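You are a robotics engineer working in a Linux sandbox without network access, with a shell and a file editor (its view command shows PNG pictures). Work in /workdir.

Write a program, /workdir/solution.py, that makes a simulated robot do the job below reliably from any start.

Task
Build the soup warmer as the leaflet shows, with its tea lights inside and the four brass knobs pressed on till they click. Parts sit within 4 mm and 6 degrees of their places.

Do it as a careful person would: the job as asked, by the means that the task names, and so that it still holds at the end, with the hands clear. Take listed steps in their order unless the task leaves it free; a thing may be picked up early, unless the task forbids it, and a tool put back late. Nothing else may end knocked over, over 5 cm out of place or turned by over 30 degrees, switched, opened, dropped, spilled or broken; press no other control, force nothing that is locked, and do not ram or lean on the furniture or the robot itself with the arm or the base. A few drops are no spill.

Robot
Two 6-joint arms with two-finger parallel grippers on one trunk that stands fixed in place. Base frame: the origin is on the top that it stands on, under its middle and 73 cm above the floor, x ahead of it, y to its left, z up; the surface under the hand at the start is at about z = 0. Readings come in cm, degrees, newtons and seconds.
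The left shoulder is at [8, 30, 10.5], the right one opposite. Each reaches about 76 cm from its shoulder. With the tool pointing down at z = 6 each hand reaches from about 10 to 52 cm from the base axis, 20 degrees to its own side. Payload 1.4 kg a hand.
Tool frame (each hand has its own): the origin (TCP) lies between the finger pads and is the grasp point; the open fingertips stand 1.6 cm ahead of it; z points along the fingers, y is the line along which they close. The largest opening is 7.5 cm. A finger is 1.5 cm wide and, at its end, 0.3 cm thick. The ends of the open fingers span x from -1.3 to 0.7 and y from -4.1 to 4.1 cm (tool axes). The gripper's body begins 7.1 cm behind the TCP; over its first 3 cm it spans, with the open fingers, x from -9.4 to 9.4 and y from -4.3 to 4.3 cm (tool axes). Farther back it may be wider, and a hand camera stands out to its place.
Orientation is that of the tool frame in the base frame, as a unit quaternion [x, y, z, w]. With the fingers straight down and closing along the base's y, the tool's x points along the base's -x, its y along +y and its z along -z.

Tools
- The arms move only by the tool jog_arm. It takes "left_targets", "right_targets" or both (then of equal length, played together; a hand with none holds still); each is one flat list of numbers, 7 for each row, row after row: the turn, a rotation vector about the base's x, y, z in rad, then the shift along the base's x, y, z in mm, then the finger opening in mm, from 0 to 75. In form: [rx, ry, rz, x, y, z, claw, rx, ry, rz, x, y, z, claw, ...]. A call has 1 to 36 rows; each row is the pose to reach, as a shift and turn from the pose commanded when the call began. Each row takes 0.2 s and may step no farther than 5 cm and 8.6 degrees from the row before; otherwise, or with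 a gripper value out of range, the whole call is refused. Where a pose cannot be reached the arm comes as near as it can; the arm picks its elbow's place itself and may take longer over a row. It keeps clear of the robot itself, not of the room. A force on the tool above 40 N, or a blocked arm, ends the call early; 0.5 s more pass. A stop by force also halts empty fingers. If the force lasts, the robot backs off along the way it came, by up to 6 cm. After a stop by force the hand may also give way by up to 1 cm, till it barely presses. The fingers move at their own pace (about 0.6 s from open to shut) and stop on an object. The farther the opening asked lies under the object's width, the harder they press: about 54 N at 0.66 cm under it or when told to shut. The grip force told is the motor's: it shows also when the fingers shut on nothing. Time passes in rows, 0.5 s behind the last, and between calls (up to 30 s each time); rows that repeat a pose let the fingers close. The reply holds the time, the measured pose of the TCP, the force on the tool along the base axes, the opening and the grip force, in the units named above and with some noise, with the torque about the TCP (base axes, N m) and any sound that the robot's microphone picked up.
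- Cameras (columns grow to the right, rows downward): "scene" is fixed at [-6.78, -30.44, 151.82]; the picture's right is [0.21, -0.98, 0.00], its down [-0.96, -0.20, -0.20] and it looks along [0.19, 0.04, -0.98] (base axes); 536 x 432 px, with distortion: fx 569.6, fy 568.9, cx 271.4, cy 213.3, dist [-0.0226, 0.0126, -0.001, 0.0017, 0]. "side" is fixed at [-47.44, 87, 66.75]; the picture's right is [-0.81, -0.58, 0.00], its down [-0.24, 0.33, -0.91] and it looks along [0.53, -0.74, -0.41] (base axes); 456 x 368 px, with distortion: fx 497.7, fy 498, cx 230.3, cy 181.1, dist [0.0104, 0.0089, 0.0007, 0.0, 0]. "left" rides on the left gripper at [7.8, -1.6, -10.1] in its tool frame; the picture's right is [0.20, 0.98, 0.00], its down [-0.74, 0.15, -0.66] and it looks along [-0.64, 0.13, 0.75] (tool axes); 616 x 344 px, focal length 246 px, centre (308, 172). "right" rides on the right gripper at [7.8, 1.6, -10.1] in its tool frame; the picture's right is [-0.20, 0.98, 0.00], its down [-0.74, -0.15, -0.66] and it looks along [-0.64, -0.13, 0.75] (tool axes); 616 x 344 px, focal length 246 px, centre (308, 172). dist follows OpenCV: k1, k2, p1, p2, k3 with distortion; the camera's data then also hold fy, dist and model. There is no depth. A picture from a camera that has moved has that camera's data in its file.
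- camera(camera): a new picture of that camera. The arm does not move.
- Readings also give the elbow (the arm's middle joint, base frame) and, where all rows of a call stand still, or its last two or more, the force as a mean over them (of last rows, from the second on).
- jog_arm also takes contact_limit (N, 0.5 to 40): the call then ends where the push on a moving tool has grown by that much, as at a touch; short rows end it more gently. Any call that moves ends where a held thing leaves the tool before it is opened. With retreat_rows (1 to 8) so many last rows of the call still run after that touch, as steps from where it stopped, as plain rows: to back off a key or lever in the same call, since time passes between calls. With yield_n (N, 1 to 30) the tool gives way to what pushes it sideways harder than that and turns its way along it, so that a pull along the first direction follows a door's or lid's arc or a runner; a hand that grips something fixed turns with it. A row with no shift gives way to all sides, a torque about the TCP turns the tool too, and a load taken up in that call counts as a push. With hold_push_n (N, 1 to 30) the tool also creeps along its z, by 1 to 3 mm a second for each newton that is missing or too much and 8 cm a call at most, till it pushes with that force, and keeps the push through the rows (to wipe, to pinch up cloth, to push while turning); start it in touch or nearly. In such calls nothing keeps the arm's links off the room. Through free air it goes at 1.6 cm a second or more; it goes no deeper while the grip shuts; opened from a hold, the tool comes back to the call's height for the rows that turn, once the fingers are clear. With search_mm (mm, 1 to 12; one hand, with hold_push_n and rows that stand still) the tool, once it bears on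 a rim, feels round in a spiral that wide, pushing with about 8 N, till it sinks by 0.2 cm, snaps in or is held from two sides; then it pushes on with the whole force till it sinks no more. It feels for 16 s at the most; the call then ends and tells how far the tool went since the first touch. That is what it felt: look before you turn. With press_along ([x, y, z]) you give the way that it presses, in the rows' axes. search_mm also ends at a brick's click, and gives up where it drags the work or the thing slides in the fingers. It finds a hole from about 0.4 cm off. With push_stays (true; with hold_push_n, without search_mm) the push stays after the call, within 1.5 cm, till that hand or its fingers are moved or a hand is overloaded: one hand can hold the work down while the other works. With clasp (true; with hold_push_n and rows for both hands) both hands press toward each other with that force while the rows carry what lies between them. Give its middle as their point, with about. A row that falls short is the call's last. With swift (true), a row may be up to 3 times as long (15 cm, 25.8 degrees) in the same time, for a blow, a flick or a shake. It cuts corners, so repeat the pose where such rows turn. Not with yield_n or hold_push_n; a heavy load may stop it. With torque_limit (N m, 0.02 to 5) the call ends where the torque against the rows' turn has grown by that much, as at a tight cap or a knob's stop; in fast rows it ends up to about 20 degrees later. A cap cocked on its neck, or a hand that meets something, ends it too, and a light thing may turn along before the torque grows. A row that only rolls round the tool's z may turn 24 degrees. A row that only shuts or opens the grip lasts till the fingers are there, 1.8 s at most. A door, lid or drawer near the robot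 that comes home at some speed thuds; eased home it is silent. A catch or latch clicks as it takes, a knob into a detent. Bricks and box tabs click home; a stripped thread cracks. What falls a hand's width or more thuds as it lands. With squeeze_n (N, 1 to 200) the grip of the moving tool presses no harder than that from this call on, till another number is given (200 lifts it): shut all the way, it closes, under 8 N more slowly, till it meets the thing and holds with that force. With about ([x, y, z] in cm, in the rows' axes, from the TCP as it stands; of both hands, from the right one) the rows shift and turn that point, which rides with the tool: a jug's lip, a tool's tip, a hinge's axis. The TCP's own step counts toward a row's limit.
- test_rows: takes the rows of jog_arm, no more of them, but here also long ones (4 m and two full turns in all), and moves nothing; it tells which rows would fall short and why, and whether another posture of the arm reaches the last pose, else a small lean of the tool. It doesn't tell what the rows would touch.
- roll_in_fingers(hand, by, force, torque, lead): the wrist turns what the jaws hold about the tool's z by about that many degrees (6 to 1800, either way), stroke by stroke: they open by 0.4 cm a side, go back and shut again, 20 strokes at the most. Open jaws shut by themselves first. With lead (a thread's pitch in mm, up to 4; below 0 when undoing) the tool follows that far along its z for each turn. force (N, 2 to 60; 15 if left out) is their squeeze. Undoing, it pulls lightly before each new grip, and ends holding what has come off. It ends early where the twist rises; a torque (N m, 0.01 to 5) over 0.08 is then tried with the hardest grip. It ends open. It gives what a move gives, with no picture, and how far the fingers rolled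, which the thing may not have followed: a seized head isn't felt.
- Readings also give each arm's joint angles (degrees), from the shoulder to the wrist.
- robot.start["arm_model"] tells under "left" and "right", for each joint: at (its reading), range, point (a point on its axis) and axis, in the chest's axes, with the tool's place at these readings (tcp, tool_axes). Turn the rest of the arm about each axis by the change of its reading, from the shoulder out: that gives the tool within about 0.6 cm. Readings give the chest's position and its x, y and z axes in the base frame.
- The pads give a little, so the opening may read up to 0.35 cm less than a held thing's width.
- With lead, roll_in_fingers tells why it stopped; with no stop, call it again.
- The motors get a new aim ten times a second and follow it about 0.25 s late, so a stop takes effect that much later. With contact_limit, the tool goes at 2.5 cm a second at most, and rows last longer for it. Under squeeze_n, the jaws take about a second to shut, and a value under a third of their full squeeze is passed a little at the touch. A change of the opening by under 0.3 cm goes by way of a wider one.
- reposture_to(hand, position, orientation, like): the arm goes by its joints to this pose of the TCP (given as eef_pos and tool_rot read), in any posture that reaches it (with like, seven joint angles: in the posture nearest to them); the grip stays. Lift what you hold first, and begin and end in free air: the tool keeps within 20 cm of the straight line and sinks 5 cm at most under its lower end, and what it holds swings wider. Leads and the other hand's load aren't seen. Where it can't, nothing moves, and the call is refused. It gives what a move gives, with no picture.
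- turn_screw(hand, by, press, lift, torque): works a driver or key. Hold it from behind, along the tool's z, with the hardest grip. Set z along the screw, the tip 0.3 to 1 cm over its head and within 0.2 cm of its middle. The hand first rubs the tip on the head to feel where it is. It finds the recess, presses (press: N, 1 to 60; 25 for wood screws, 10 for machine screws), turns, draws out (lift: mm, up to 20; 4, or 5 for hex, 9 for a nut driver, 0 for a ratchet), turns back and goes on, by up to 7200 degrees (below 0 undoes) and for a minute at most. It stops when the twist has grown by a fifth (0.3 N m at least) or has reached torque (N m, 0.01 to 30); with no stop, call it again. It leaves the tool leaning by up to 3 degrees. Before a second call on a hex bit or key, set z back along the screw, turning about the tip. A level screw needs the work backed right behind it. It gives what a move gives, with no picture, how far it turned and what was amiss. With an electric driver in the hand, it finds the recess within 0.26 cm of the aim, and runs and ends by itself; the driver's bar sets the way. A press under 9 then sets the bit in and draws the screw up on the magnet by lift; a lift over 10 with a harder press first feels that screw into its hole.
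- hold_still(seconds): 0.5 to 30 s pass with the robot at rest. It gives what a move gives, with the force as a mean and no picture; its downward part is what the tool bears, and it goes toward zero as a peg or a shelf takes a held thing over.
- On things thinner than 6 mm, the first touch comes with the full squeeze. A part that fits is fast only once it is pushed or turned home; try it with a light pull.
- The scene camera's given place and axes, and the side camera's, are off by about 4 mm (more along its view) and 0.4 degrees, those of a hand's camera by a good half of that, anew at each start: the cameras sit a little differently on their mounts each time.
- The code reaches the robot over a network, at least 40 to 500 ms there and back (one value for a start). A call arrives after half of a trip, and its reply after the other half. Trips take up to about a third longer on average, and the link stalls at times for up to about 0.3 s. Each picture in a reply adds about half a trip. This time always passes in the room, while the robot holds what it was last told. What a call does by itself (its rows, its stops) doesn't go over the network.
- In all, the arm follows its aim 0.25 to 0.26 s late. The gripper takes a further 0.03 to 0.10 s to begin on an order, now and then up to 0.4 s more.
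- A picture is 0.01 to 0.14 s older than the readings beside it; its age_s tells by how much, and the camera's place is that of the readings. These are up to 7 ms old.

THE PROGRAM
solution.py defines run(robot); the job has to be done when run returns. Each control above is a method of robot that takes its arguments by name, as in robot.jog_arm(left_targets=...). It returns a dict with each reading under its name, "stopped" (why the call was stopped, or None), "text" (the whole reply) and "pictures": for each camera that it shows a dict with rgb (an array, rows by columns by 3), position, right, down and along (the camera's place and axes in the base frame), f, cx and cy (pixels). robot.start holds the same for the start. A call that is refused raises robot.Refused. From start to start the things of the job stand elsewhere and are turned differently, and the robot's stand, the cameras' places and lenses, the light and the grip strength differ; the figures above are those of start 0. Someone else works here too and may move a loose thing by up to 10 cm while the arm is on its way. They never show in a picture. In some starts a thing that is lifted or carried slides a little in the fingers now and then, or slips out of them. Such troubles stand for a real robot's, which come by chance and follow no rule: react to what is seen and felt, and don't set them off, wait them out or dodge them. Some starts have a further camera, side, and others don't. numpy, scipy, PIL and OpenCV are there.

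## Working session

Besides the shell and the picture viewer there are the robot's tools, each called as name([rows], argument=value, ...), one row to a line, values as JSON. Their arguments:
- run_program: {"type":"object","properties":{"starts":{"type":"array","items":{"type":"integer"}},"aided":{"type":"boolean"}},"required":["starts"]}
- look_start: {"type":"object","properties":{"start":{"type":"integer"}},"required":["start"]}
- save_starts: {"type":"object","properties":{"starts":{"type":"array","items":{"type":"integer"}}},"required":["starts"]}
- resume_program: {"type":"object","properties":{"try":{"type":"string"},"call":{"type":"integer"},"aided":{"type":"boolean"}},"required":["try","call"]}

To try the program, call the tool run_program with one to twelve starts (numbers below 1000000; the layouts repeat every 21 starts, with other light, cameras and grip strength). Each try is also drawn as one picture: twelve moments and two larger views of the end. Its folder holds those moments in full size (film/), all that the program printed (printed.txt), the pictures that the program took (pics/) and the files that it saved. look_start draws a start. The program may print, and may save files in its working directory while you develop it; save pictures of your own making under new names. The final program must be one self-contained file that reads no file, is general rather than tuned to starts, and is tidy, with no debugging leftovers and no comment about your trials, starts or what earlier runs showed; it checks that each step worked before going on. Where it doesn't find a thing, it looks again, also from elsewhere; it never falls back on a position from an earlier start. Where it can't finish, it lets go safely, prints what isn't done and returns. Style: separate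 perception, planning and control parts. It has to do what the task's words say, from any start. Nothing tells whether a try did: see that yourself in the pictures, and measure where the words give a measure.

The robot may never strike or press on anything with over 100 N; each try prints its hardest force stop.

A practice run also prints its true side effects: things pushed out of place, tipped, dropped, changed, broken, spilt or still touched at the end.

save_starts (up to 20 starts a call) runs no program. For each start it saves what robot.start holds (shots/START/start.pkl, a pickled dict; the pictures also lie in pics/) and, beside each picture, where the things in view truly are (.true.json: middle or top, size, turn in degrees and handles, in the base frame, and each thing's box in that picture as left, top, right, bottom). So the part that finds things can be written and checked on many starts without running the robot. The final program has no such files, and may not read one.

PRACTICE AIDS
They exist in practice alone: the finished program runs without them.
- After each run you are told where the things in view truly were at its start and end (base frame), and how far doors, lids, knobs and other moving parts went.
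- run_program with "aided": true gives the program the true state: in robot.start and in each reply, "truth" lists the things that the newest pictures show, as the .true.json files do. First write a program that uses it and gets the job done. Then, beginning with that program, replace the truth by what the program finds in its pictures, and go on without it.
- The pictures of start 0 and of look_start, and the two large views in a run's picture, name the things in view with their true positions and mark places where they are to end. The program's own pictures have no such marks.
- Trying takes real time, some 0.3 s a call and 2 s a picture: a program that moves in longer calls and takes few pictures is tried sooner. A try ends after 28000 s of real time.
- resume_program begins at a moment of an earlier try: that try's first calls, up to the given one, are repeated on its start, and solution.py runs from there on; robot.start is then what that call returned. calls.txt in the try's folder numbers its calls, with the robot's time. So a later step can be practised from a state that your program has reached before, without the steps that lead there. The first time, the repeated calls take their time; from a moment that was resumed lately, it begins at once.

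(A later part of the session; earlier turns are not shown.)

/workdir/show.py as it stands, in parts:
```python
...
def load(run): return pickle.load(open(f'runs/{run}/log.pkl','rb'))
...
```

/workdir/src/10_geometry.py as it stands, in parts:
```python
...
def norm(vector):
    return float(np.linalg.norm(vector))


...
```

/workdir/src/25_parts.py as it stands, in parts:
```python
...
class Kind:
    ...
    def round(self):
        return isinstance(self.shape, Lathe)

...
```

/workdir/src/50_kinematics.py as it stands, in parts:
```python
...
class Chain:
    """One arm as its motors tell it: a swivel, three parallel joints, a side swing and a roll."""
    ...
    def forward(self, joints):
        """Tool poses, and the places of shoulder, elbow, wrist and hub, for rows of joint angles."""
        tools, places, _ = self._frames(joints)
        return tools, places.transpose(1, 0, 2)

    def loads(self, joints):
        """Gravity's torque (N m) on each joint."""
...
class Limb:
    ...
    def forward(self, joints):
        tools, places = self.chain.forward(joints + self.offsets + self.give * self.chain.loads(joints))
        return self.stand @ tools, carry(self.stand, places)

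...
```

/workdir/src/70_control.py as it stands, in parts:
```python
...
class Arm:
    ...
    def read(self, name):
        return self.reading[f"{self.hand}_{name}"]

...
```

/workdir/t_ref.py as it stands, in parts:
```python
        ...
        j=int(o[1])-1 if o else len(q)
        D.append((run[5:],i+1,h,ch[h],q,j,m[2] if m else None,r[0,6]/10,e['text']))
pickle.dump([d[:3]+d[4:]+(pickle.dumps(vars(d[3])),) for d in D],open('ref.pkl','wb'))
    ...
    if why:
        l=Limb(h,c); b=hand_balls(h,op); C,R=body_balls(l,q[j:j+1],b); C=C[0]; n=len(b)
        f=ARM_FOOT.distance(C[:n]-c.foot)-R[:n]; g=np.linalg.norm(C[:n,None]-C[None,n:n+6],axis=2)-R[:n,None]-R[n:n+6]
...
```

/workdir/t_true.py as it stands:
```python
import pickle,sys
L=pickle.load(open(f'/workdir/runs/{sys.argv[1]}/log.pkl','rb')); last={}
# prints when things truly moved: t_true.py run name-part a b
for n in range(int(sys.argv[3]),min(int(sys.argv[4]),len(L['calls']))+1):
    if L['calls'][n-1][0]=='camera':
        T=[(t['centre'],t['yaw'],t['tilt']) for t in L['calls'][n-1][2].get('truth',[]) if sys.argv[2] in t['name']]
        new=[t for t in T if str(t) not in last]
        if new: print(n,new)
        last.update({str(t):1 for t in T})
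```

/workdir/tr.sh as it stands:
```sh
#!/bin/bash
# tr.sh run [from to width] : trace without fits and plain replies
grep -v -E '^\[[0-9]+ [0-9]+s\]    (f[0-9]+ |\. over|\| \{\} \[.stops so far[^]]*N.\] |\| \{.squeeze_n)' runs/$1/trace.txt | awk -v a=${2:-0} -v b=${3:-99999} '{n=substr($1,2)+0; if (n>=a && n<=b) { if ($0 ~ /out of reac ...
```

View /workdir/v/a.png

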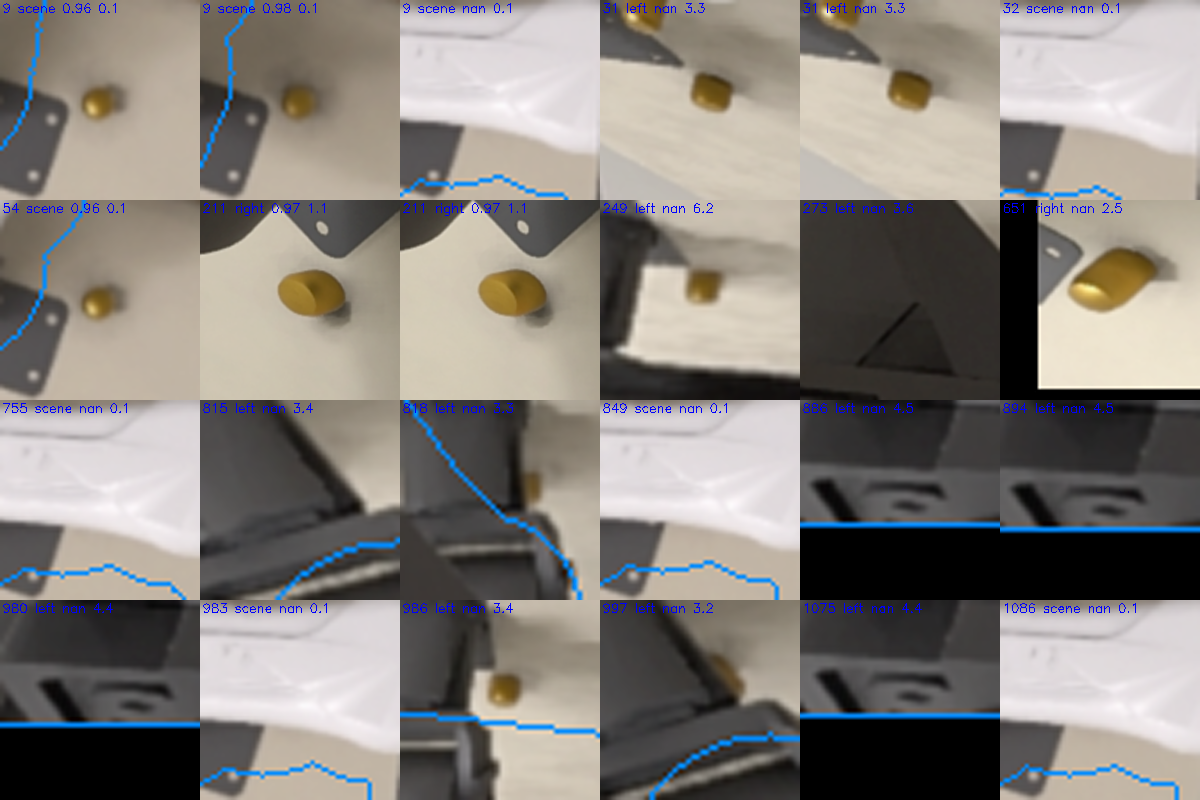

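```bash
cd /workdir; grep -E "   base |   cal " runs/026_start21/trace.txt | sed -E 's/ +/ /g; s/(long|short) tile\[[^]]*\]T0//g; s/(cup|tea light)\[[^]]*\]T0//g' | sed -E 's/ +/ /g' | cut -c1-220;  grep -E "examine knob" runs/026_start21/trace.txt | head -8 | cut -c1-80; for r in runs/026_*; do grep "   cal " $r/trace.txt | tail -2 | sed -E 's/.*\] \[([^]]*)\]$/\1/' | tr '\n' '|'; echo; done
```

```text
[9 24s] base [ 35.13 -20.48 0. ] 116.2 truth [34.6, -21.0, 4.8] y117.0 T0 [-45, -75] grate[39.7 11.2 2.4]T0 knob[ 29.7 -62. 1.7]T0 knob[ 49.5 -46.1 0.8]T0 knob[ 10.2 -41.3 0.8]T0 knob[ 20.1 -68.6 0.8]T0
[32 65s] base [ 35.06 -20.45 0. ] 117.2 truth [34.6, -21.0, 4.8] y117.0 T0 [-45, -75] grate[39.7 11.2 2.4]T0 knob[ 49.5 -46.1 0.8]T0 knob[ 29.7 -62. 1.7]T0 knob[ 10.2 -41.3 0.8]T0 knob[ 20.1 -68.6 0.8]T0
[32 65s] cal left 6 rms 2.44 [-0.19 -1.45 1.39 1.97 0.72 -1.26] [ 0.24 0.08 -0.19] [ 1.07 -0.21 -0.46]
[32 65s] cal right 0 rms 0.0 [0. 0. 0. 0. 0. 0.] [0. 0. 0.] [0. 0. 0.]
[54 110s] base [ 34.98 -20.46 0. ] 117.0 truth [34.6, -21.0, 4.8] y117.0 T0 [-45, -75] grate[39.7 11.2 2.4]T0 knob[ 49.8 -46.1 0.8]T0 knob[ 29.7 -62. 1.7]T0 knob[ 10.2 -41.3 0.8]T0 knob[ 20.1 -68.6 0.8]T0
[54 110s] cal left 6 rms 2.44 [ 0.01 -1.46 1.41 1.97 0.72 -1.28] [ 0.24 0.08 -0.19] [ 1.16 -0.13 -0.45]
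[54 110s] cal right 6 rms 0.47 [ 0.24 -0.35 0.97 0.38 -0.81 2.32] [-0.07 0.05 0.01] [ 0.99 -0.01 0.06]
[584 911s] examine knob[ 21.3 -68.9   0.8]T0 right
[590 926s] examine knob[ 29.7 -62.    1.7]T0 right
[644 1012s] examine knob[ 49.8 -45.5   0.8]T0 right
[710 1130s] examine knob[15.  -6.   1.1]T10r right
[827 1326s] examine knob[18.9 -1.4  0.8]T0 right
[835 1345s] examine knob[18.3 22.6  0.8]T0 left
[853 1388s] examine knob[ 21.9 -62.6   1.7]T0 right
[859 1400s] examine knob[28.5 23.2  1.7]T0 right
 1.16 -0.13 -0.45| 0.99 -0.01  0.06|
0.   0.44 0.14| 0.44  0.45 -0.15|
 0.47 -0.23 -0.03| 0.72  0.48 -0.29|
-0.3  -0.16 -0.29| 0.43 -0.06  0.21|
 0.24  0.95 -0.11|1.3  0.78 0.1 |
-0.8  -0.65  0.08| 0.24 -0.23  0.15|
 0.84 -0.72  0.26| 0.55 -0.18  0.45|
0.28 0.17 0.08|-0.54 -0.16 -0.47|
 0.87 -0.06  0.15| 1.21 -0.34 -0.22|
-0.44  0.23  0.39| 0.81  0.63 -0.09|
-1.36 -0.27 -0.08|-0.87 -0.23  0.2 |
-1.05 -0.07 -0.29|-0.46 -0.18 -0.09|
```

```bash
cd /workdir; sed -i "s|r\[0,6\]/10,e\['text'\]|(r[0,6]/10,last[h+'_grip_width']),e['text']|; s|b=hand_balls(h,op)|b=hand_balls(h,op[1])|" t_ref.py; OMP_NUM_THREADS=1 python3 t_ref.py 026 025 024 023 | head -1; cat > t_ref4.py <<'E'
import pickle,glob,sys,re
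exec(''.join(open(f).read() for f in sorted(glob.glob('src/*.py'))))
np.set_printoptions(precision=1,suppress=True,linewidth=200)
D=pickle.load(open('ref.pkl','rb'))
def box(P,lo,hi): return np.linalg.norm(np.maximum(np.maximum(lo-P,P-hi),0),axis=-1)
for which in (0,1):
  A=[];B=[]
  for run,i,h,q,j,why,op,t,cv in D:
    c=Chain.__new__(Chain); vars(c).update(pickle.loads(cv))
    ok=np.isfinite(q).all(1); T=c.forward(np.nan_to_num(q))[0]; T[:,:3,3]-=c.foot; T[:,3,0]=op[which]
    near=(np.linalg.norm(T[:,:3,3],axis=1)<21)&(T[:,1,3]<-4)
    A+=list(T[:j-(why is not None)*4][(near&ok)[:j-(why is not None)*4]]) if j>4 else []
    if why and 'body' in why and near[j]: B.append(T[j])
  A=np.array(A);B=np.array(B); print(which,len(A),len(B)); res=[]
  def P(T,x,z): return np.stack([T[:,:3]@(x,0,z,1)+s*T[:,:3,1]*(T[:,3,:1]/2+.3) for s in (-1,1)],1)
  for x in range(-4,2):
    for z in range(-5,3):
      a,b=P(A,x,z),P(B,x,z)
      for cx,hx,hy,z0,hz in itertools.product((0,),(0,2,4),(3,5,7,9,10.6),(0,),(0,1,2,3,4,6)):
            lo,hi=np.array([-hx,-hy,z0]),np.array([hx,hy,hz]); da,db=box(a,lo,hi).min(1),box(b,lo,hi).min(1); th=np.percentile(db,90)
            res.append(((da<th).sum(),x,z,hx,hy,hz,th.round(1),db.std().round(2),da.min().round(1)))
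  for r in sorted(res)[:5]: print(*r)
E
OMP_NUM_THREADS=1 python3 t_ref4.py
```

```text
3325 72
0 6325 64
83 -1 -1 2 9 4 5.4 0.53 3.5
85 -1 -2 2 10.6 6 3.8 0.6 1.7
93 -2 -2 2 9 4 6.5 0.67 4.3
94 -2 -2 4 10.6 6 3.9 0.64 1.9
95 -1 -2 2 9 4 6.1 0.63 4.1
1 6325 64
62 0 -1 2 9 6 3.3 0.51 2.5
62 0 0 0 7 4 5.7 0.44 5.0
68 0 0 0 7 3 6.2 0.41 5.1
68 0 1 0 7 3 5.8 0.47 4.6
73 0 -1 0 5 3 8.3 0.51 7.4Exception ignored on flushing sys.stdout:
BrokenPipeError: [Errno 32] Broken pipe
```

```bash
cd /workdir; f(){ ./tr.sh $1 $2 $3 120 | grep -v "? (row" | grep -v -E "\| \{" | cut -c1-100 | sed -E 's/^\[[0-9]+\] \. wriggle (.*)/w\1/' | awk '/^w/{w=$0;next}{print $0,w;w=""}'; echo; }; f 026_start26 495 680; f 026_start40 500 690
```

```text
[510] . in [-0.7 0.1 78.9 -2.1 0.5 0.2] 7.0 7.94 [0. 0.] w0.82
[521] . in [-2.8 0.6 78.6 -1.5 0.4 -0.1] 7.0 7.9 [-0.24 0.04] w0.87
[533] . in [2.2 1.3 78.7 -1.8 0.4 0.3] 7.0 7.91 [0.14 -0.01] w0.85
[550] . in [-1.3 -0.6 78.3 -2.2 0.5 0.3] 7.0 7.89 [-0. -0.07] w0.8
[567] . in [1.3 0. 78.7 -1.5 0.2 -0.2] 7.0 7.9 [0.14 -0.01] w0.78
[582] . in [-5.7 0.8 78.4 -2.5 0.5 0.1] 7.0 7.89 [-0.43 0.08] w0.82
[590] . in [-1.6 1. 78.4 -1.9 0.3 0.3] 7.0 7.88 [-0.33 0.08] w0.8
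[609] . in [-6.3 0.5 78.1 -2. 0.4 -0.3] 7.0 7.85 [-0.49 0.07] w0.77
[623] . in [-2.2 1.3 77.9 -2.3 0.2 0.3] 7.0 7.82 [-0.33 0.09] w0.76
[626] TROUBLE a short tile does not go into its seat 
[626] -> truth [42.3, -21.9, 13.4] y95.0 T6 NOT 
[626] recover 
[627] set_down 
[637] examine short tile[32.4 -42.8 3.8]T0r right 
[643] -> truth [32.0, -41.9, 3.7] y-93.0 T4 short tile[32.3 -41.9 3.8]T0r-0.30 
[643] pick right short tile[32.3 -41.9 3.8]T0r c1.5 ->1 [42.9 -20.7 4.6]T0 pitch10 
[654] seat 1 
[664] . in [-0.6 0.8 69.7 1.9 -0.2 -0. ] 7.0 6.99 [0. 0.] 
[674] . in [-0. 0.1 52.8 -0.1 0.3 -0.1] 5.3 5.31 [0. 0.] 
[676] . in [-0.3 0.2 37.6 -0. -0.1 -0. ] 3.8 3.77 [0. 0.] 
[679] . in [-0.8 0.9 1.4 0.1 0.1 0. ] -0.15 0.15 [0. 0.] 

[510] . in [-1.6 -0.1 76.8 -0.4 -1. 0.3] 7.0 7.77 [-0.14 0.1 ] w0.78
[530] . in [6.5 -1.6 77.5 -0.2 -2.1 0.2] 7.0 7.93 [0.09 0.06] w0.84
[549] . in [-1.7 -2.8 76.8 -0.2 -1.7 -0.3] 7.0 7.83 [-0.02 0.1 ] w0.83
[566] . in [6.2 -0.8 77.7 -0.6 -2.1 -0.1] 7.0 7.95 [0.19 0.1 ] w0.81
[579] . in [-1.7 -0.8 77. -0.2 -1.1 -0. ] 7.0 7.8 [0.02 0.09] w0.83
[594] . in [6.2 -1.3 77.3 -0.5 -2.5 -0.3] 7.0 7.95 [0.26 0.09] w0.8
[610] . in [6.5 -1.3 77.6 -0.5 -2.2 -0. ] 7.0 7.95 [0.06 0.1 ] w0.82
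[626] . in [7.3 -2.5 77.4 -0.5 -2. -0.1] 7.0 7.92 [0.06 0.1 ] w0.73
[629] TROUBLE a short tile does not go into its seat 
[629] -> truth [39.4, 10.3, 13.0] y-17.0 T0 NOT 
[629] recover 
[630] set_down 
[640] examine short tile[31.7 -23.6 3.8]T0l left 
[647] -> truth [32.0, -22.9, 3.7] y-92.0 T0 short tile[31.7 -23.6 3.8]T0l+0.14 
[647] pick left short tile[31.7 -23.6 3.8]T0l c12.4 ->1 [38.7 10.2 4.6]T0 pitch55 
[657] seat 1 
[682] . in [-2.4 0.4 75.5 0.4 -0.8 -0.2] 7.0 7.61 [0. 0.] w0.65
```

```bash
cd /workdir; awk '{n=substr($1,2)+0; if (n>=478 && n<=511) print}' runs/026_start26/trace.txt | grep -E "SHORT|pick|seat|BASE" | sed -E 's/ +/ /g; s/ [0-9]+s\]/]/' | cut -c1-110 | head -32; cat show.py; python3 t_true.py 026_start26 short 478 511 | cut -c1-130
```

```text
[480] f314 SHORT_TILE sup 0.83 n369 d1.2 at [ 32.36 -42.84 3.7 ] T0 moved [-0.2 0.3 0. -0. 0. 0.1]
[480] f315 SHORT_TILE sup 0.81 n369 d1.5 at [ 32.36 -42.84 3.7 ] T0 moved [-0. -0. 0. -0.1 0.1 -0. ]
[480] pick right short tile[ 32.4 -42.8 3.7]T0r c1.4 ->1 [ 42.9 -20.7 4.6]T0 pitch10
[484] f316 SHORT_TILE sup 0.57 n173 d0.9 at [ 32.25 -42.68 3.71] T0 moved [-1.1 1.6 0.1 -0. -0.1 0.1]
[492] f317 SHORT_TILE sup 0.69 n105 d1.0 at [ 32.3 -42.68 7.5 ] T0 moved [-0.1 -0.6 0.5 -0.2 -0.1 -0.2]
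[492] f318 SHORT_TILE sup 0.70 n105 d1.7 at [ 32.31 -42.66 7.57] T0 moved [ 0. -0.4 1.2 -0.4 -0. -0.2]
[492] f319 SHORT_TILE sup 0.70 n105 d1.7 at [ 32.32 -42.65 7.59] T1 moved [ 0.1 0.8 1.5 7.4 -0.4 -0.2]
[492] f320 SHORT_TILE sup 0.70 n105 d1.7 at [ 32.31 -42.66 7.54] T0 moved [-0.1 -1.5 0.6 -8.2 0.4 -0.2]
[492] seat 1
[498] f321 SHORT_TILE sup 0.39 n110 d1.2 at [ 42.79 -20.72 13.28] T2 moved [-0.5 -1.5 -0.9 -0.2 0.5 -0.5]
[498] f322 SHORT_TILE sup 0.52 n100 d2.6 at [ 42.73 -19.63 12.82] T7 moved [-1.1 9.3 -5.6 6.2 0.4 -0.1]
[498] f323 SHORT_TILE sup 0.40 n100 d2.6 at [ 42.76 -19.87 12.95] T13 moved [-0.7 6.1 -4.2 4.5 0.6 0.4]
[498] f324 SHORT_TILE sup 0.47 n120 d2.6 at [ 42.87 -20.44 12.34] T3 moved [ 0.1 2.2 -10.5 9. 0.6 0. ]
[498] f325 BASE sup 0.77 n243 d0.5 at [ 32.88 -21.49 0. ] T0 moved [-1.1 1.9 0. 0. 0.2 0.3]
[498] f326 BASE sup 0.78 n244 d0.5 at [ 32.88 -21.49 0. ] T0 moved [-1.1 1.9 0. 0. 0.2 0.3]
[503] f327 SHORT_TILE sup 0.51 n98 d1.2 at [ 42.57 -20.52 12.96] T4 moved [-0. 0.1 0.1 -0.2 -0. 0.1]
[503] f328 SHORT_TILE sup 0.40 n100 d2.5 at [ 42.59 -20.72 13.08] T7 moved [ 0.2 -1.8 1.3 5.5 1. 1. ]
[503] f329 SHORT_TILE sup 0.71 n58 d3.1 at [ 42.69 -20.48 11.81] T7 moved [ 1.4 -1.1 -12.6 -4.1 -2.4 -0.5]
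[503] f330 SHORT_TILE sup 0.50 n99 d2.6 at [ 42.58 -20.46 12.81] T6 moved [-0.2 2.7 -0.5 4.6 0.6 0.3]
[503] f331 BASE sup 0.75 n266 d0.5 at [ 32.96 -21.65 -0.02] T0 moved [ 0.7 -1.6 -0.2 -0. 0.2 -0.3]
[503] f332 BASE sup 0.74 n266 d0.5 at [ 32.96 -21.65 -0.02] T0 moved [ 0.7 -1.6 -0.2 -0. 0.2 -0.3]
[507] f333 SHORT_TILE sup 0.53 n98 d1.2 at [ 42.79 -20.7 12.92] T4 moved [-0. 0. -0.2 0. -0.1 0. ]
[507] f334 SHORT_TILE sup 0.51 n99 d2.7 at [ 42.8 -20.66 12.81] T4 moved [ 0.1 0.4 -1.3 -0.2 -0.1 0.1]
[507] f335 SHORT_TILE sup 0.72 n58 d3.0 at [ 42.9 -20.63 11.79] T7 moved [ 1.4 -1.1 -12.7 -3.8 -2.4 -0.5]
[507] f336 SHORT_TILE sup 0.51 n100 d2.6 at [ 42.82 -20.62 12.7 ] T5 moved [-0.1 2.7 -1.5 6.3 0.6 0.5]
[507] f337 BASE sup 0.74 n270 d0.5 at [ 32.94 -21.65 0.01] T0 moved [-0.2 0. 0.1 0.1 0.2 -0. ]
[507] f338 BASE sup 0.74 n270 d0.5 at [ 32.94 -21.65 0.01] T0 moved [-0.2 0. 0.1 0.1 0.2 -0. ]
[510] f339 SHORT_TILE sup 0.51 n99 d1.2 at [ 42.91 -20.7 12.37] T2 moved [-0.1 0.1 -0. -0.1 0.1 0.1]
[510] f340 SHORT_TILE sup 0.51 n99 d2.6 at [ 42.92 -20.68 12.32] T2 moved [-0. 0.2 -0.5 -0.5 -0. 0.1]
[510] f341 SHORT_TILE sup 0.53 n98 d2.6 at [ 42.91 -20.69 12.41] T2 moved [ 0.1 -1.6 -0.8 -7. -0.8 0. ]
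[510] f342 SHORT_TILE sup 0.53 n100 d2.6 at [ 42.93 -20.64 12.2 ] T3 moved [-0.2 2.6 -0.8 6.2 0.7 0.2]
[510] f343 BASE sup 0.71 n276 d0.5 at [ 32.9 -21.6 -0.07] T0 moved [-0.4 0.5 -0.7 0.1 0.3 -0. ]
# show.py run fitnumbers... [r=radius] [c=cols] [s=scale]
exec(open('/workdir/dev.py').read())
def load(run): return pickle.load(open(f'runs/{run}/log.pkl','rb'))
def view_of(run,L,v):
    (n,c),frame,cov=v; off=L.get('offset',0); fs=sorted(glob.glob(f'runs/{run}/pics/*_{c}.png'),key=lambda f:int(f.split('/')[-1].split('_')[0]))
    fs=[f for f in fs if int(f.split('/')[-1].split('_')[0])>0]; ks=[i+1 for i,x in enumerate(L['calls']) if x[0]=='camera' and x[1]['camera']==c]
    p=dict(L['calls'][n-1][2]['picture']); p['rgb']=cv2.imread(fs[len(fs)-len(ks)+ks.index(n)])[:,:,::-1].copy(); V=View(p); V.frame=frame; V.covered=cv2.imdecode(cov,0); return V
def parts(run,L,i):
    f=L['fits'][i]; return f,globals()[f['shape']],[view_of(run,L,v) for v in f['views']],[(globals()[a],b) for a,b in f['hiders']]
if __name__=='__main__' and sys.argv[0].endswith('show.py'):
    o=dict(a.split('=') for a in sys.argv[1:] if '=' in a); ims=[]; r=int(o.get('r',60)); sc=float(o.get('s',2.5))
    for a in [a for a in sys.argv[1:] if '=' not in a]:
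        if 'start' in a: run=a; L=load(run); continue
        f,S,V,H=parts(run,L,int(a)); F=f['F'][0]
        for v in V: ims.append(label(draw(v,[(S,F)] if 'raw' not in o else [],around(v,F[:3,3],r) if r else None,sc,float(o.get('g',.8)),H),f"{a} {f['shape']} {f['F'][1]:.2f}"))
    sheet(ims,int(o.get('c',4)))
480 [([32.1, -42.8, 3.7], -93.0, 0), ([22.6, -22.5, 4.6], 95.0, 0)]
492 [([32.1, -42.8, 7.5], -94.0, 0)]
498 [([42.6, -20.7, 12.4], 96.0, 5)]
503 [([42.4, -21.5, 12.7], 96.0, 5)]
507 [([42.6, -21.6, 12.6], 96.0, 4)]
510 [([42.7, -21.7, 12.2], 96.0, 3)]
```

```bash
cd /workdir; OMP_NUM_THREADS=1 python3 show.py 026_start26 317 322 324 333 r=0 s=1.3 c=2; cat src/30_views.py | sed -n 60,147p
```

```text
        return flat * self.focal + self.centre

    def cover(self, points, border):
        """Mask the convex hull of some points."""
        hull = cv2.convexHull(np.round(self.project(points)).astype(np.int32))
        cv2.fillConvexPoly(self.covered, hull, 1)
        cv2.polylines(self.covered, [hull], True, 1, 2 * border)

    def cover_balls(self, centres, radii):
        depths = (centres - self.eye) @ self.frame[:3, 2]
        for pixel, radius, depth in zip(np.round(self.project(centres)).astype(int).tolist(), radii, depths):
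            if depth > 1.5 * radius:
                cv2.circle(self.covered, pixel, round(radius * self.focal[0] / depth), 1, -1)

    def sees(self, points, hiders=()):
        """Which points are in the picture, and behind neither the robot nor a hider (shape, frame)."""
        pixels = np.round(self.project(points)).astype(int)
        seen = ((pixels > 3) & (pixels < np.array(self.covered.shape[::-1]) - 4)).all(1)
        seen[seen] = self.covered[pixels[seen, 1], pixels[seen, 0]] == 0
        for shape, frame in hiders:
            rays, middle = unit(points - self.eye), frame[:3, 3] - self.eye
            near = seen & (middle @ middle - (rays @ middle) ** 2 < shape.radius ** 2)
            if near.any():
                seen[near] = ~shape.hides(carry(inverse(frame), self.eye), carry(inverse(frame), points[near]))
        return seen

    def edges(self, shape, frame, reach, hiders):
        """Seeks the shape's edges within reach pixels of where the frame puts them.

        Gives for each edge point its pixels of travel per step of the frame, how far off
        the edge was found, and whether it was found at all.
        """
        points, tangents, outward, looks = shape.outline(carry(inverse(frame), self.eye), 1 / self.focal[0])
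        points = carry(frame, points)
        keep = self.sees(points, hiders)
        if not keep.any():
            return np.zeros((0, 6)), np.zeros(0), np.zeros(0, bool)
        points, looks, pixels = points[keep], looks[keep], self.project(points[keep])
        travel = (self.project(points[:, None] + np.eye(3) * 1e-3) - pixels[:, None]) * 1e3
        along, out = (np.einsum("ni,nij->nj", way[keep] @ frame[:3, :3].T, travel) for way in (tangents, outward))
        normals = unit(along[:, ::-1] * (-1, 1))
        normals *= np.sign((normals * out).sum(1, keepdims=True))
        steps = np.arange(-reach - 2, reach + 2.1, 0.5)
        lines = pixels[:, None] + steps[:, None] * normals[:, None]
        colours = sample(self.colours, lines)
        sharpness = np.linalg.norm(colours[:, 5:-3] - colours[:, 3:-5], axis=2)
        contrast = np.zeros_like(sharpness)
        for look in set(looks):
            chosen = looks == look
            values = [sample(self.cue(name), lines[chosen]) for name in LOOKS.get(look, [look])]
            contrast[chosen] = np.max([value[:, 1:-7] - value[:, 7:-1] for value in values], axis=0)
        before, here, after = sharpness[:, :-2], sharpness[:, 1:-1], sharpness[:, 2:]
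        merit = np.clip(contrast[:, 1:-1] / 0.25, 0, 1) * np.sqrt(here) * (here >= before) * (here >= after)
        merit *= 1 - 0.4 * (steps[5:-5] / reach) ** 2
        best = np.arange(len(merit)), merit.argmax(1)
        bend = before[best] - 2 * here[best] + after[best] - 1e-6
        offsets = steps[5:-5][best[1]] + 0.5 * np.clip((before[best] - after[best]) / (2 * bend), -0.5, 0.5)
        pull = np.einsum("nij,nj->ni", travel, normals)
        found = (contrast[:, 1:-1][best] > 0.1) & (merit[best] > 1)
        return np.c_[pull, np.cross(points - frame[:3, 3], pull)], offsets, found


def fit(shape, guess, views, spread, reach, hiders=(), axes=None):
    """The shape's pose that best suits the views, each of several views being allowed a small shift of its own.

    Spread says how far off the guess may be along and about the axes of its own or the given frame (cm and degrees).
    """
    axes = guess if axes is None else axes
    local = np.kron(np.eye(2), axes[:3, :3].T)
    local[:3, 3:] = local[:3, :3] @ np.cross(np.eye(3), guess[:3, 3] - axes[:3, 3])
    prior = block_diag(local / (np.array(spread) * (1, 1, 1, DEG, DEG, DEG))[:, None],
                       np.eye(3 * len(views)) / (0.12 if len(views) > 1 else 0.001))
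    frame, shifts = guess, np.zeros((len(views), 3))
    for reach in [r for r in (30, 20, 12, 8, 5, 3, 2, 2) if r <= reach]:
        slopes, offsets, found = zip(*(view.edges(shape, shifted(frame, shift), reach, hiders) for view, shift in zip(views, shifts)))
        slopes = np.hstack([np.vstack(slopes), block_diag(*(part[:, :3] for part in slopes))])
        offsets, found = np.concatenate(offsets), np.concatenate(found)
        drift, step = prior @ np.r_[gap(guess, frame), shifts.ravel()], np.zeros(len(prior))
        for scale in np.geomspace(reach, max(0.4, reach / 5), 6):
            weighted = slopes.T * found / (1 + ((offsets - slopes @ step) / scale) ** 2)
            information = weighted @ slopes
            step = np.linalg.solve(information + prior.T @ prior, weighted @ offsets - prior.T @ drift)
        frame, shifts = nudged(frame, step[:6]), shifts + step[6:].reshape(-1, 3)
    support = np.sum(found / (1 + ((offsets - slopes @ step) / 0.7) ** 4)) / max(len(found), 1)
    doubt = math.sqrt(np.trace(np.linalg.inv(information + prior.T @ prior)[:3, :3]))
    return Fit(frame, support, len(found), doubt, information[:6, :6])
```

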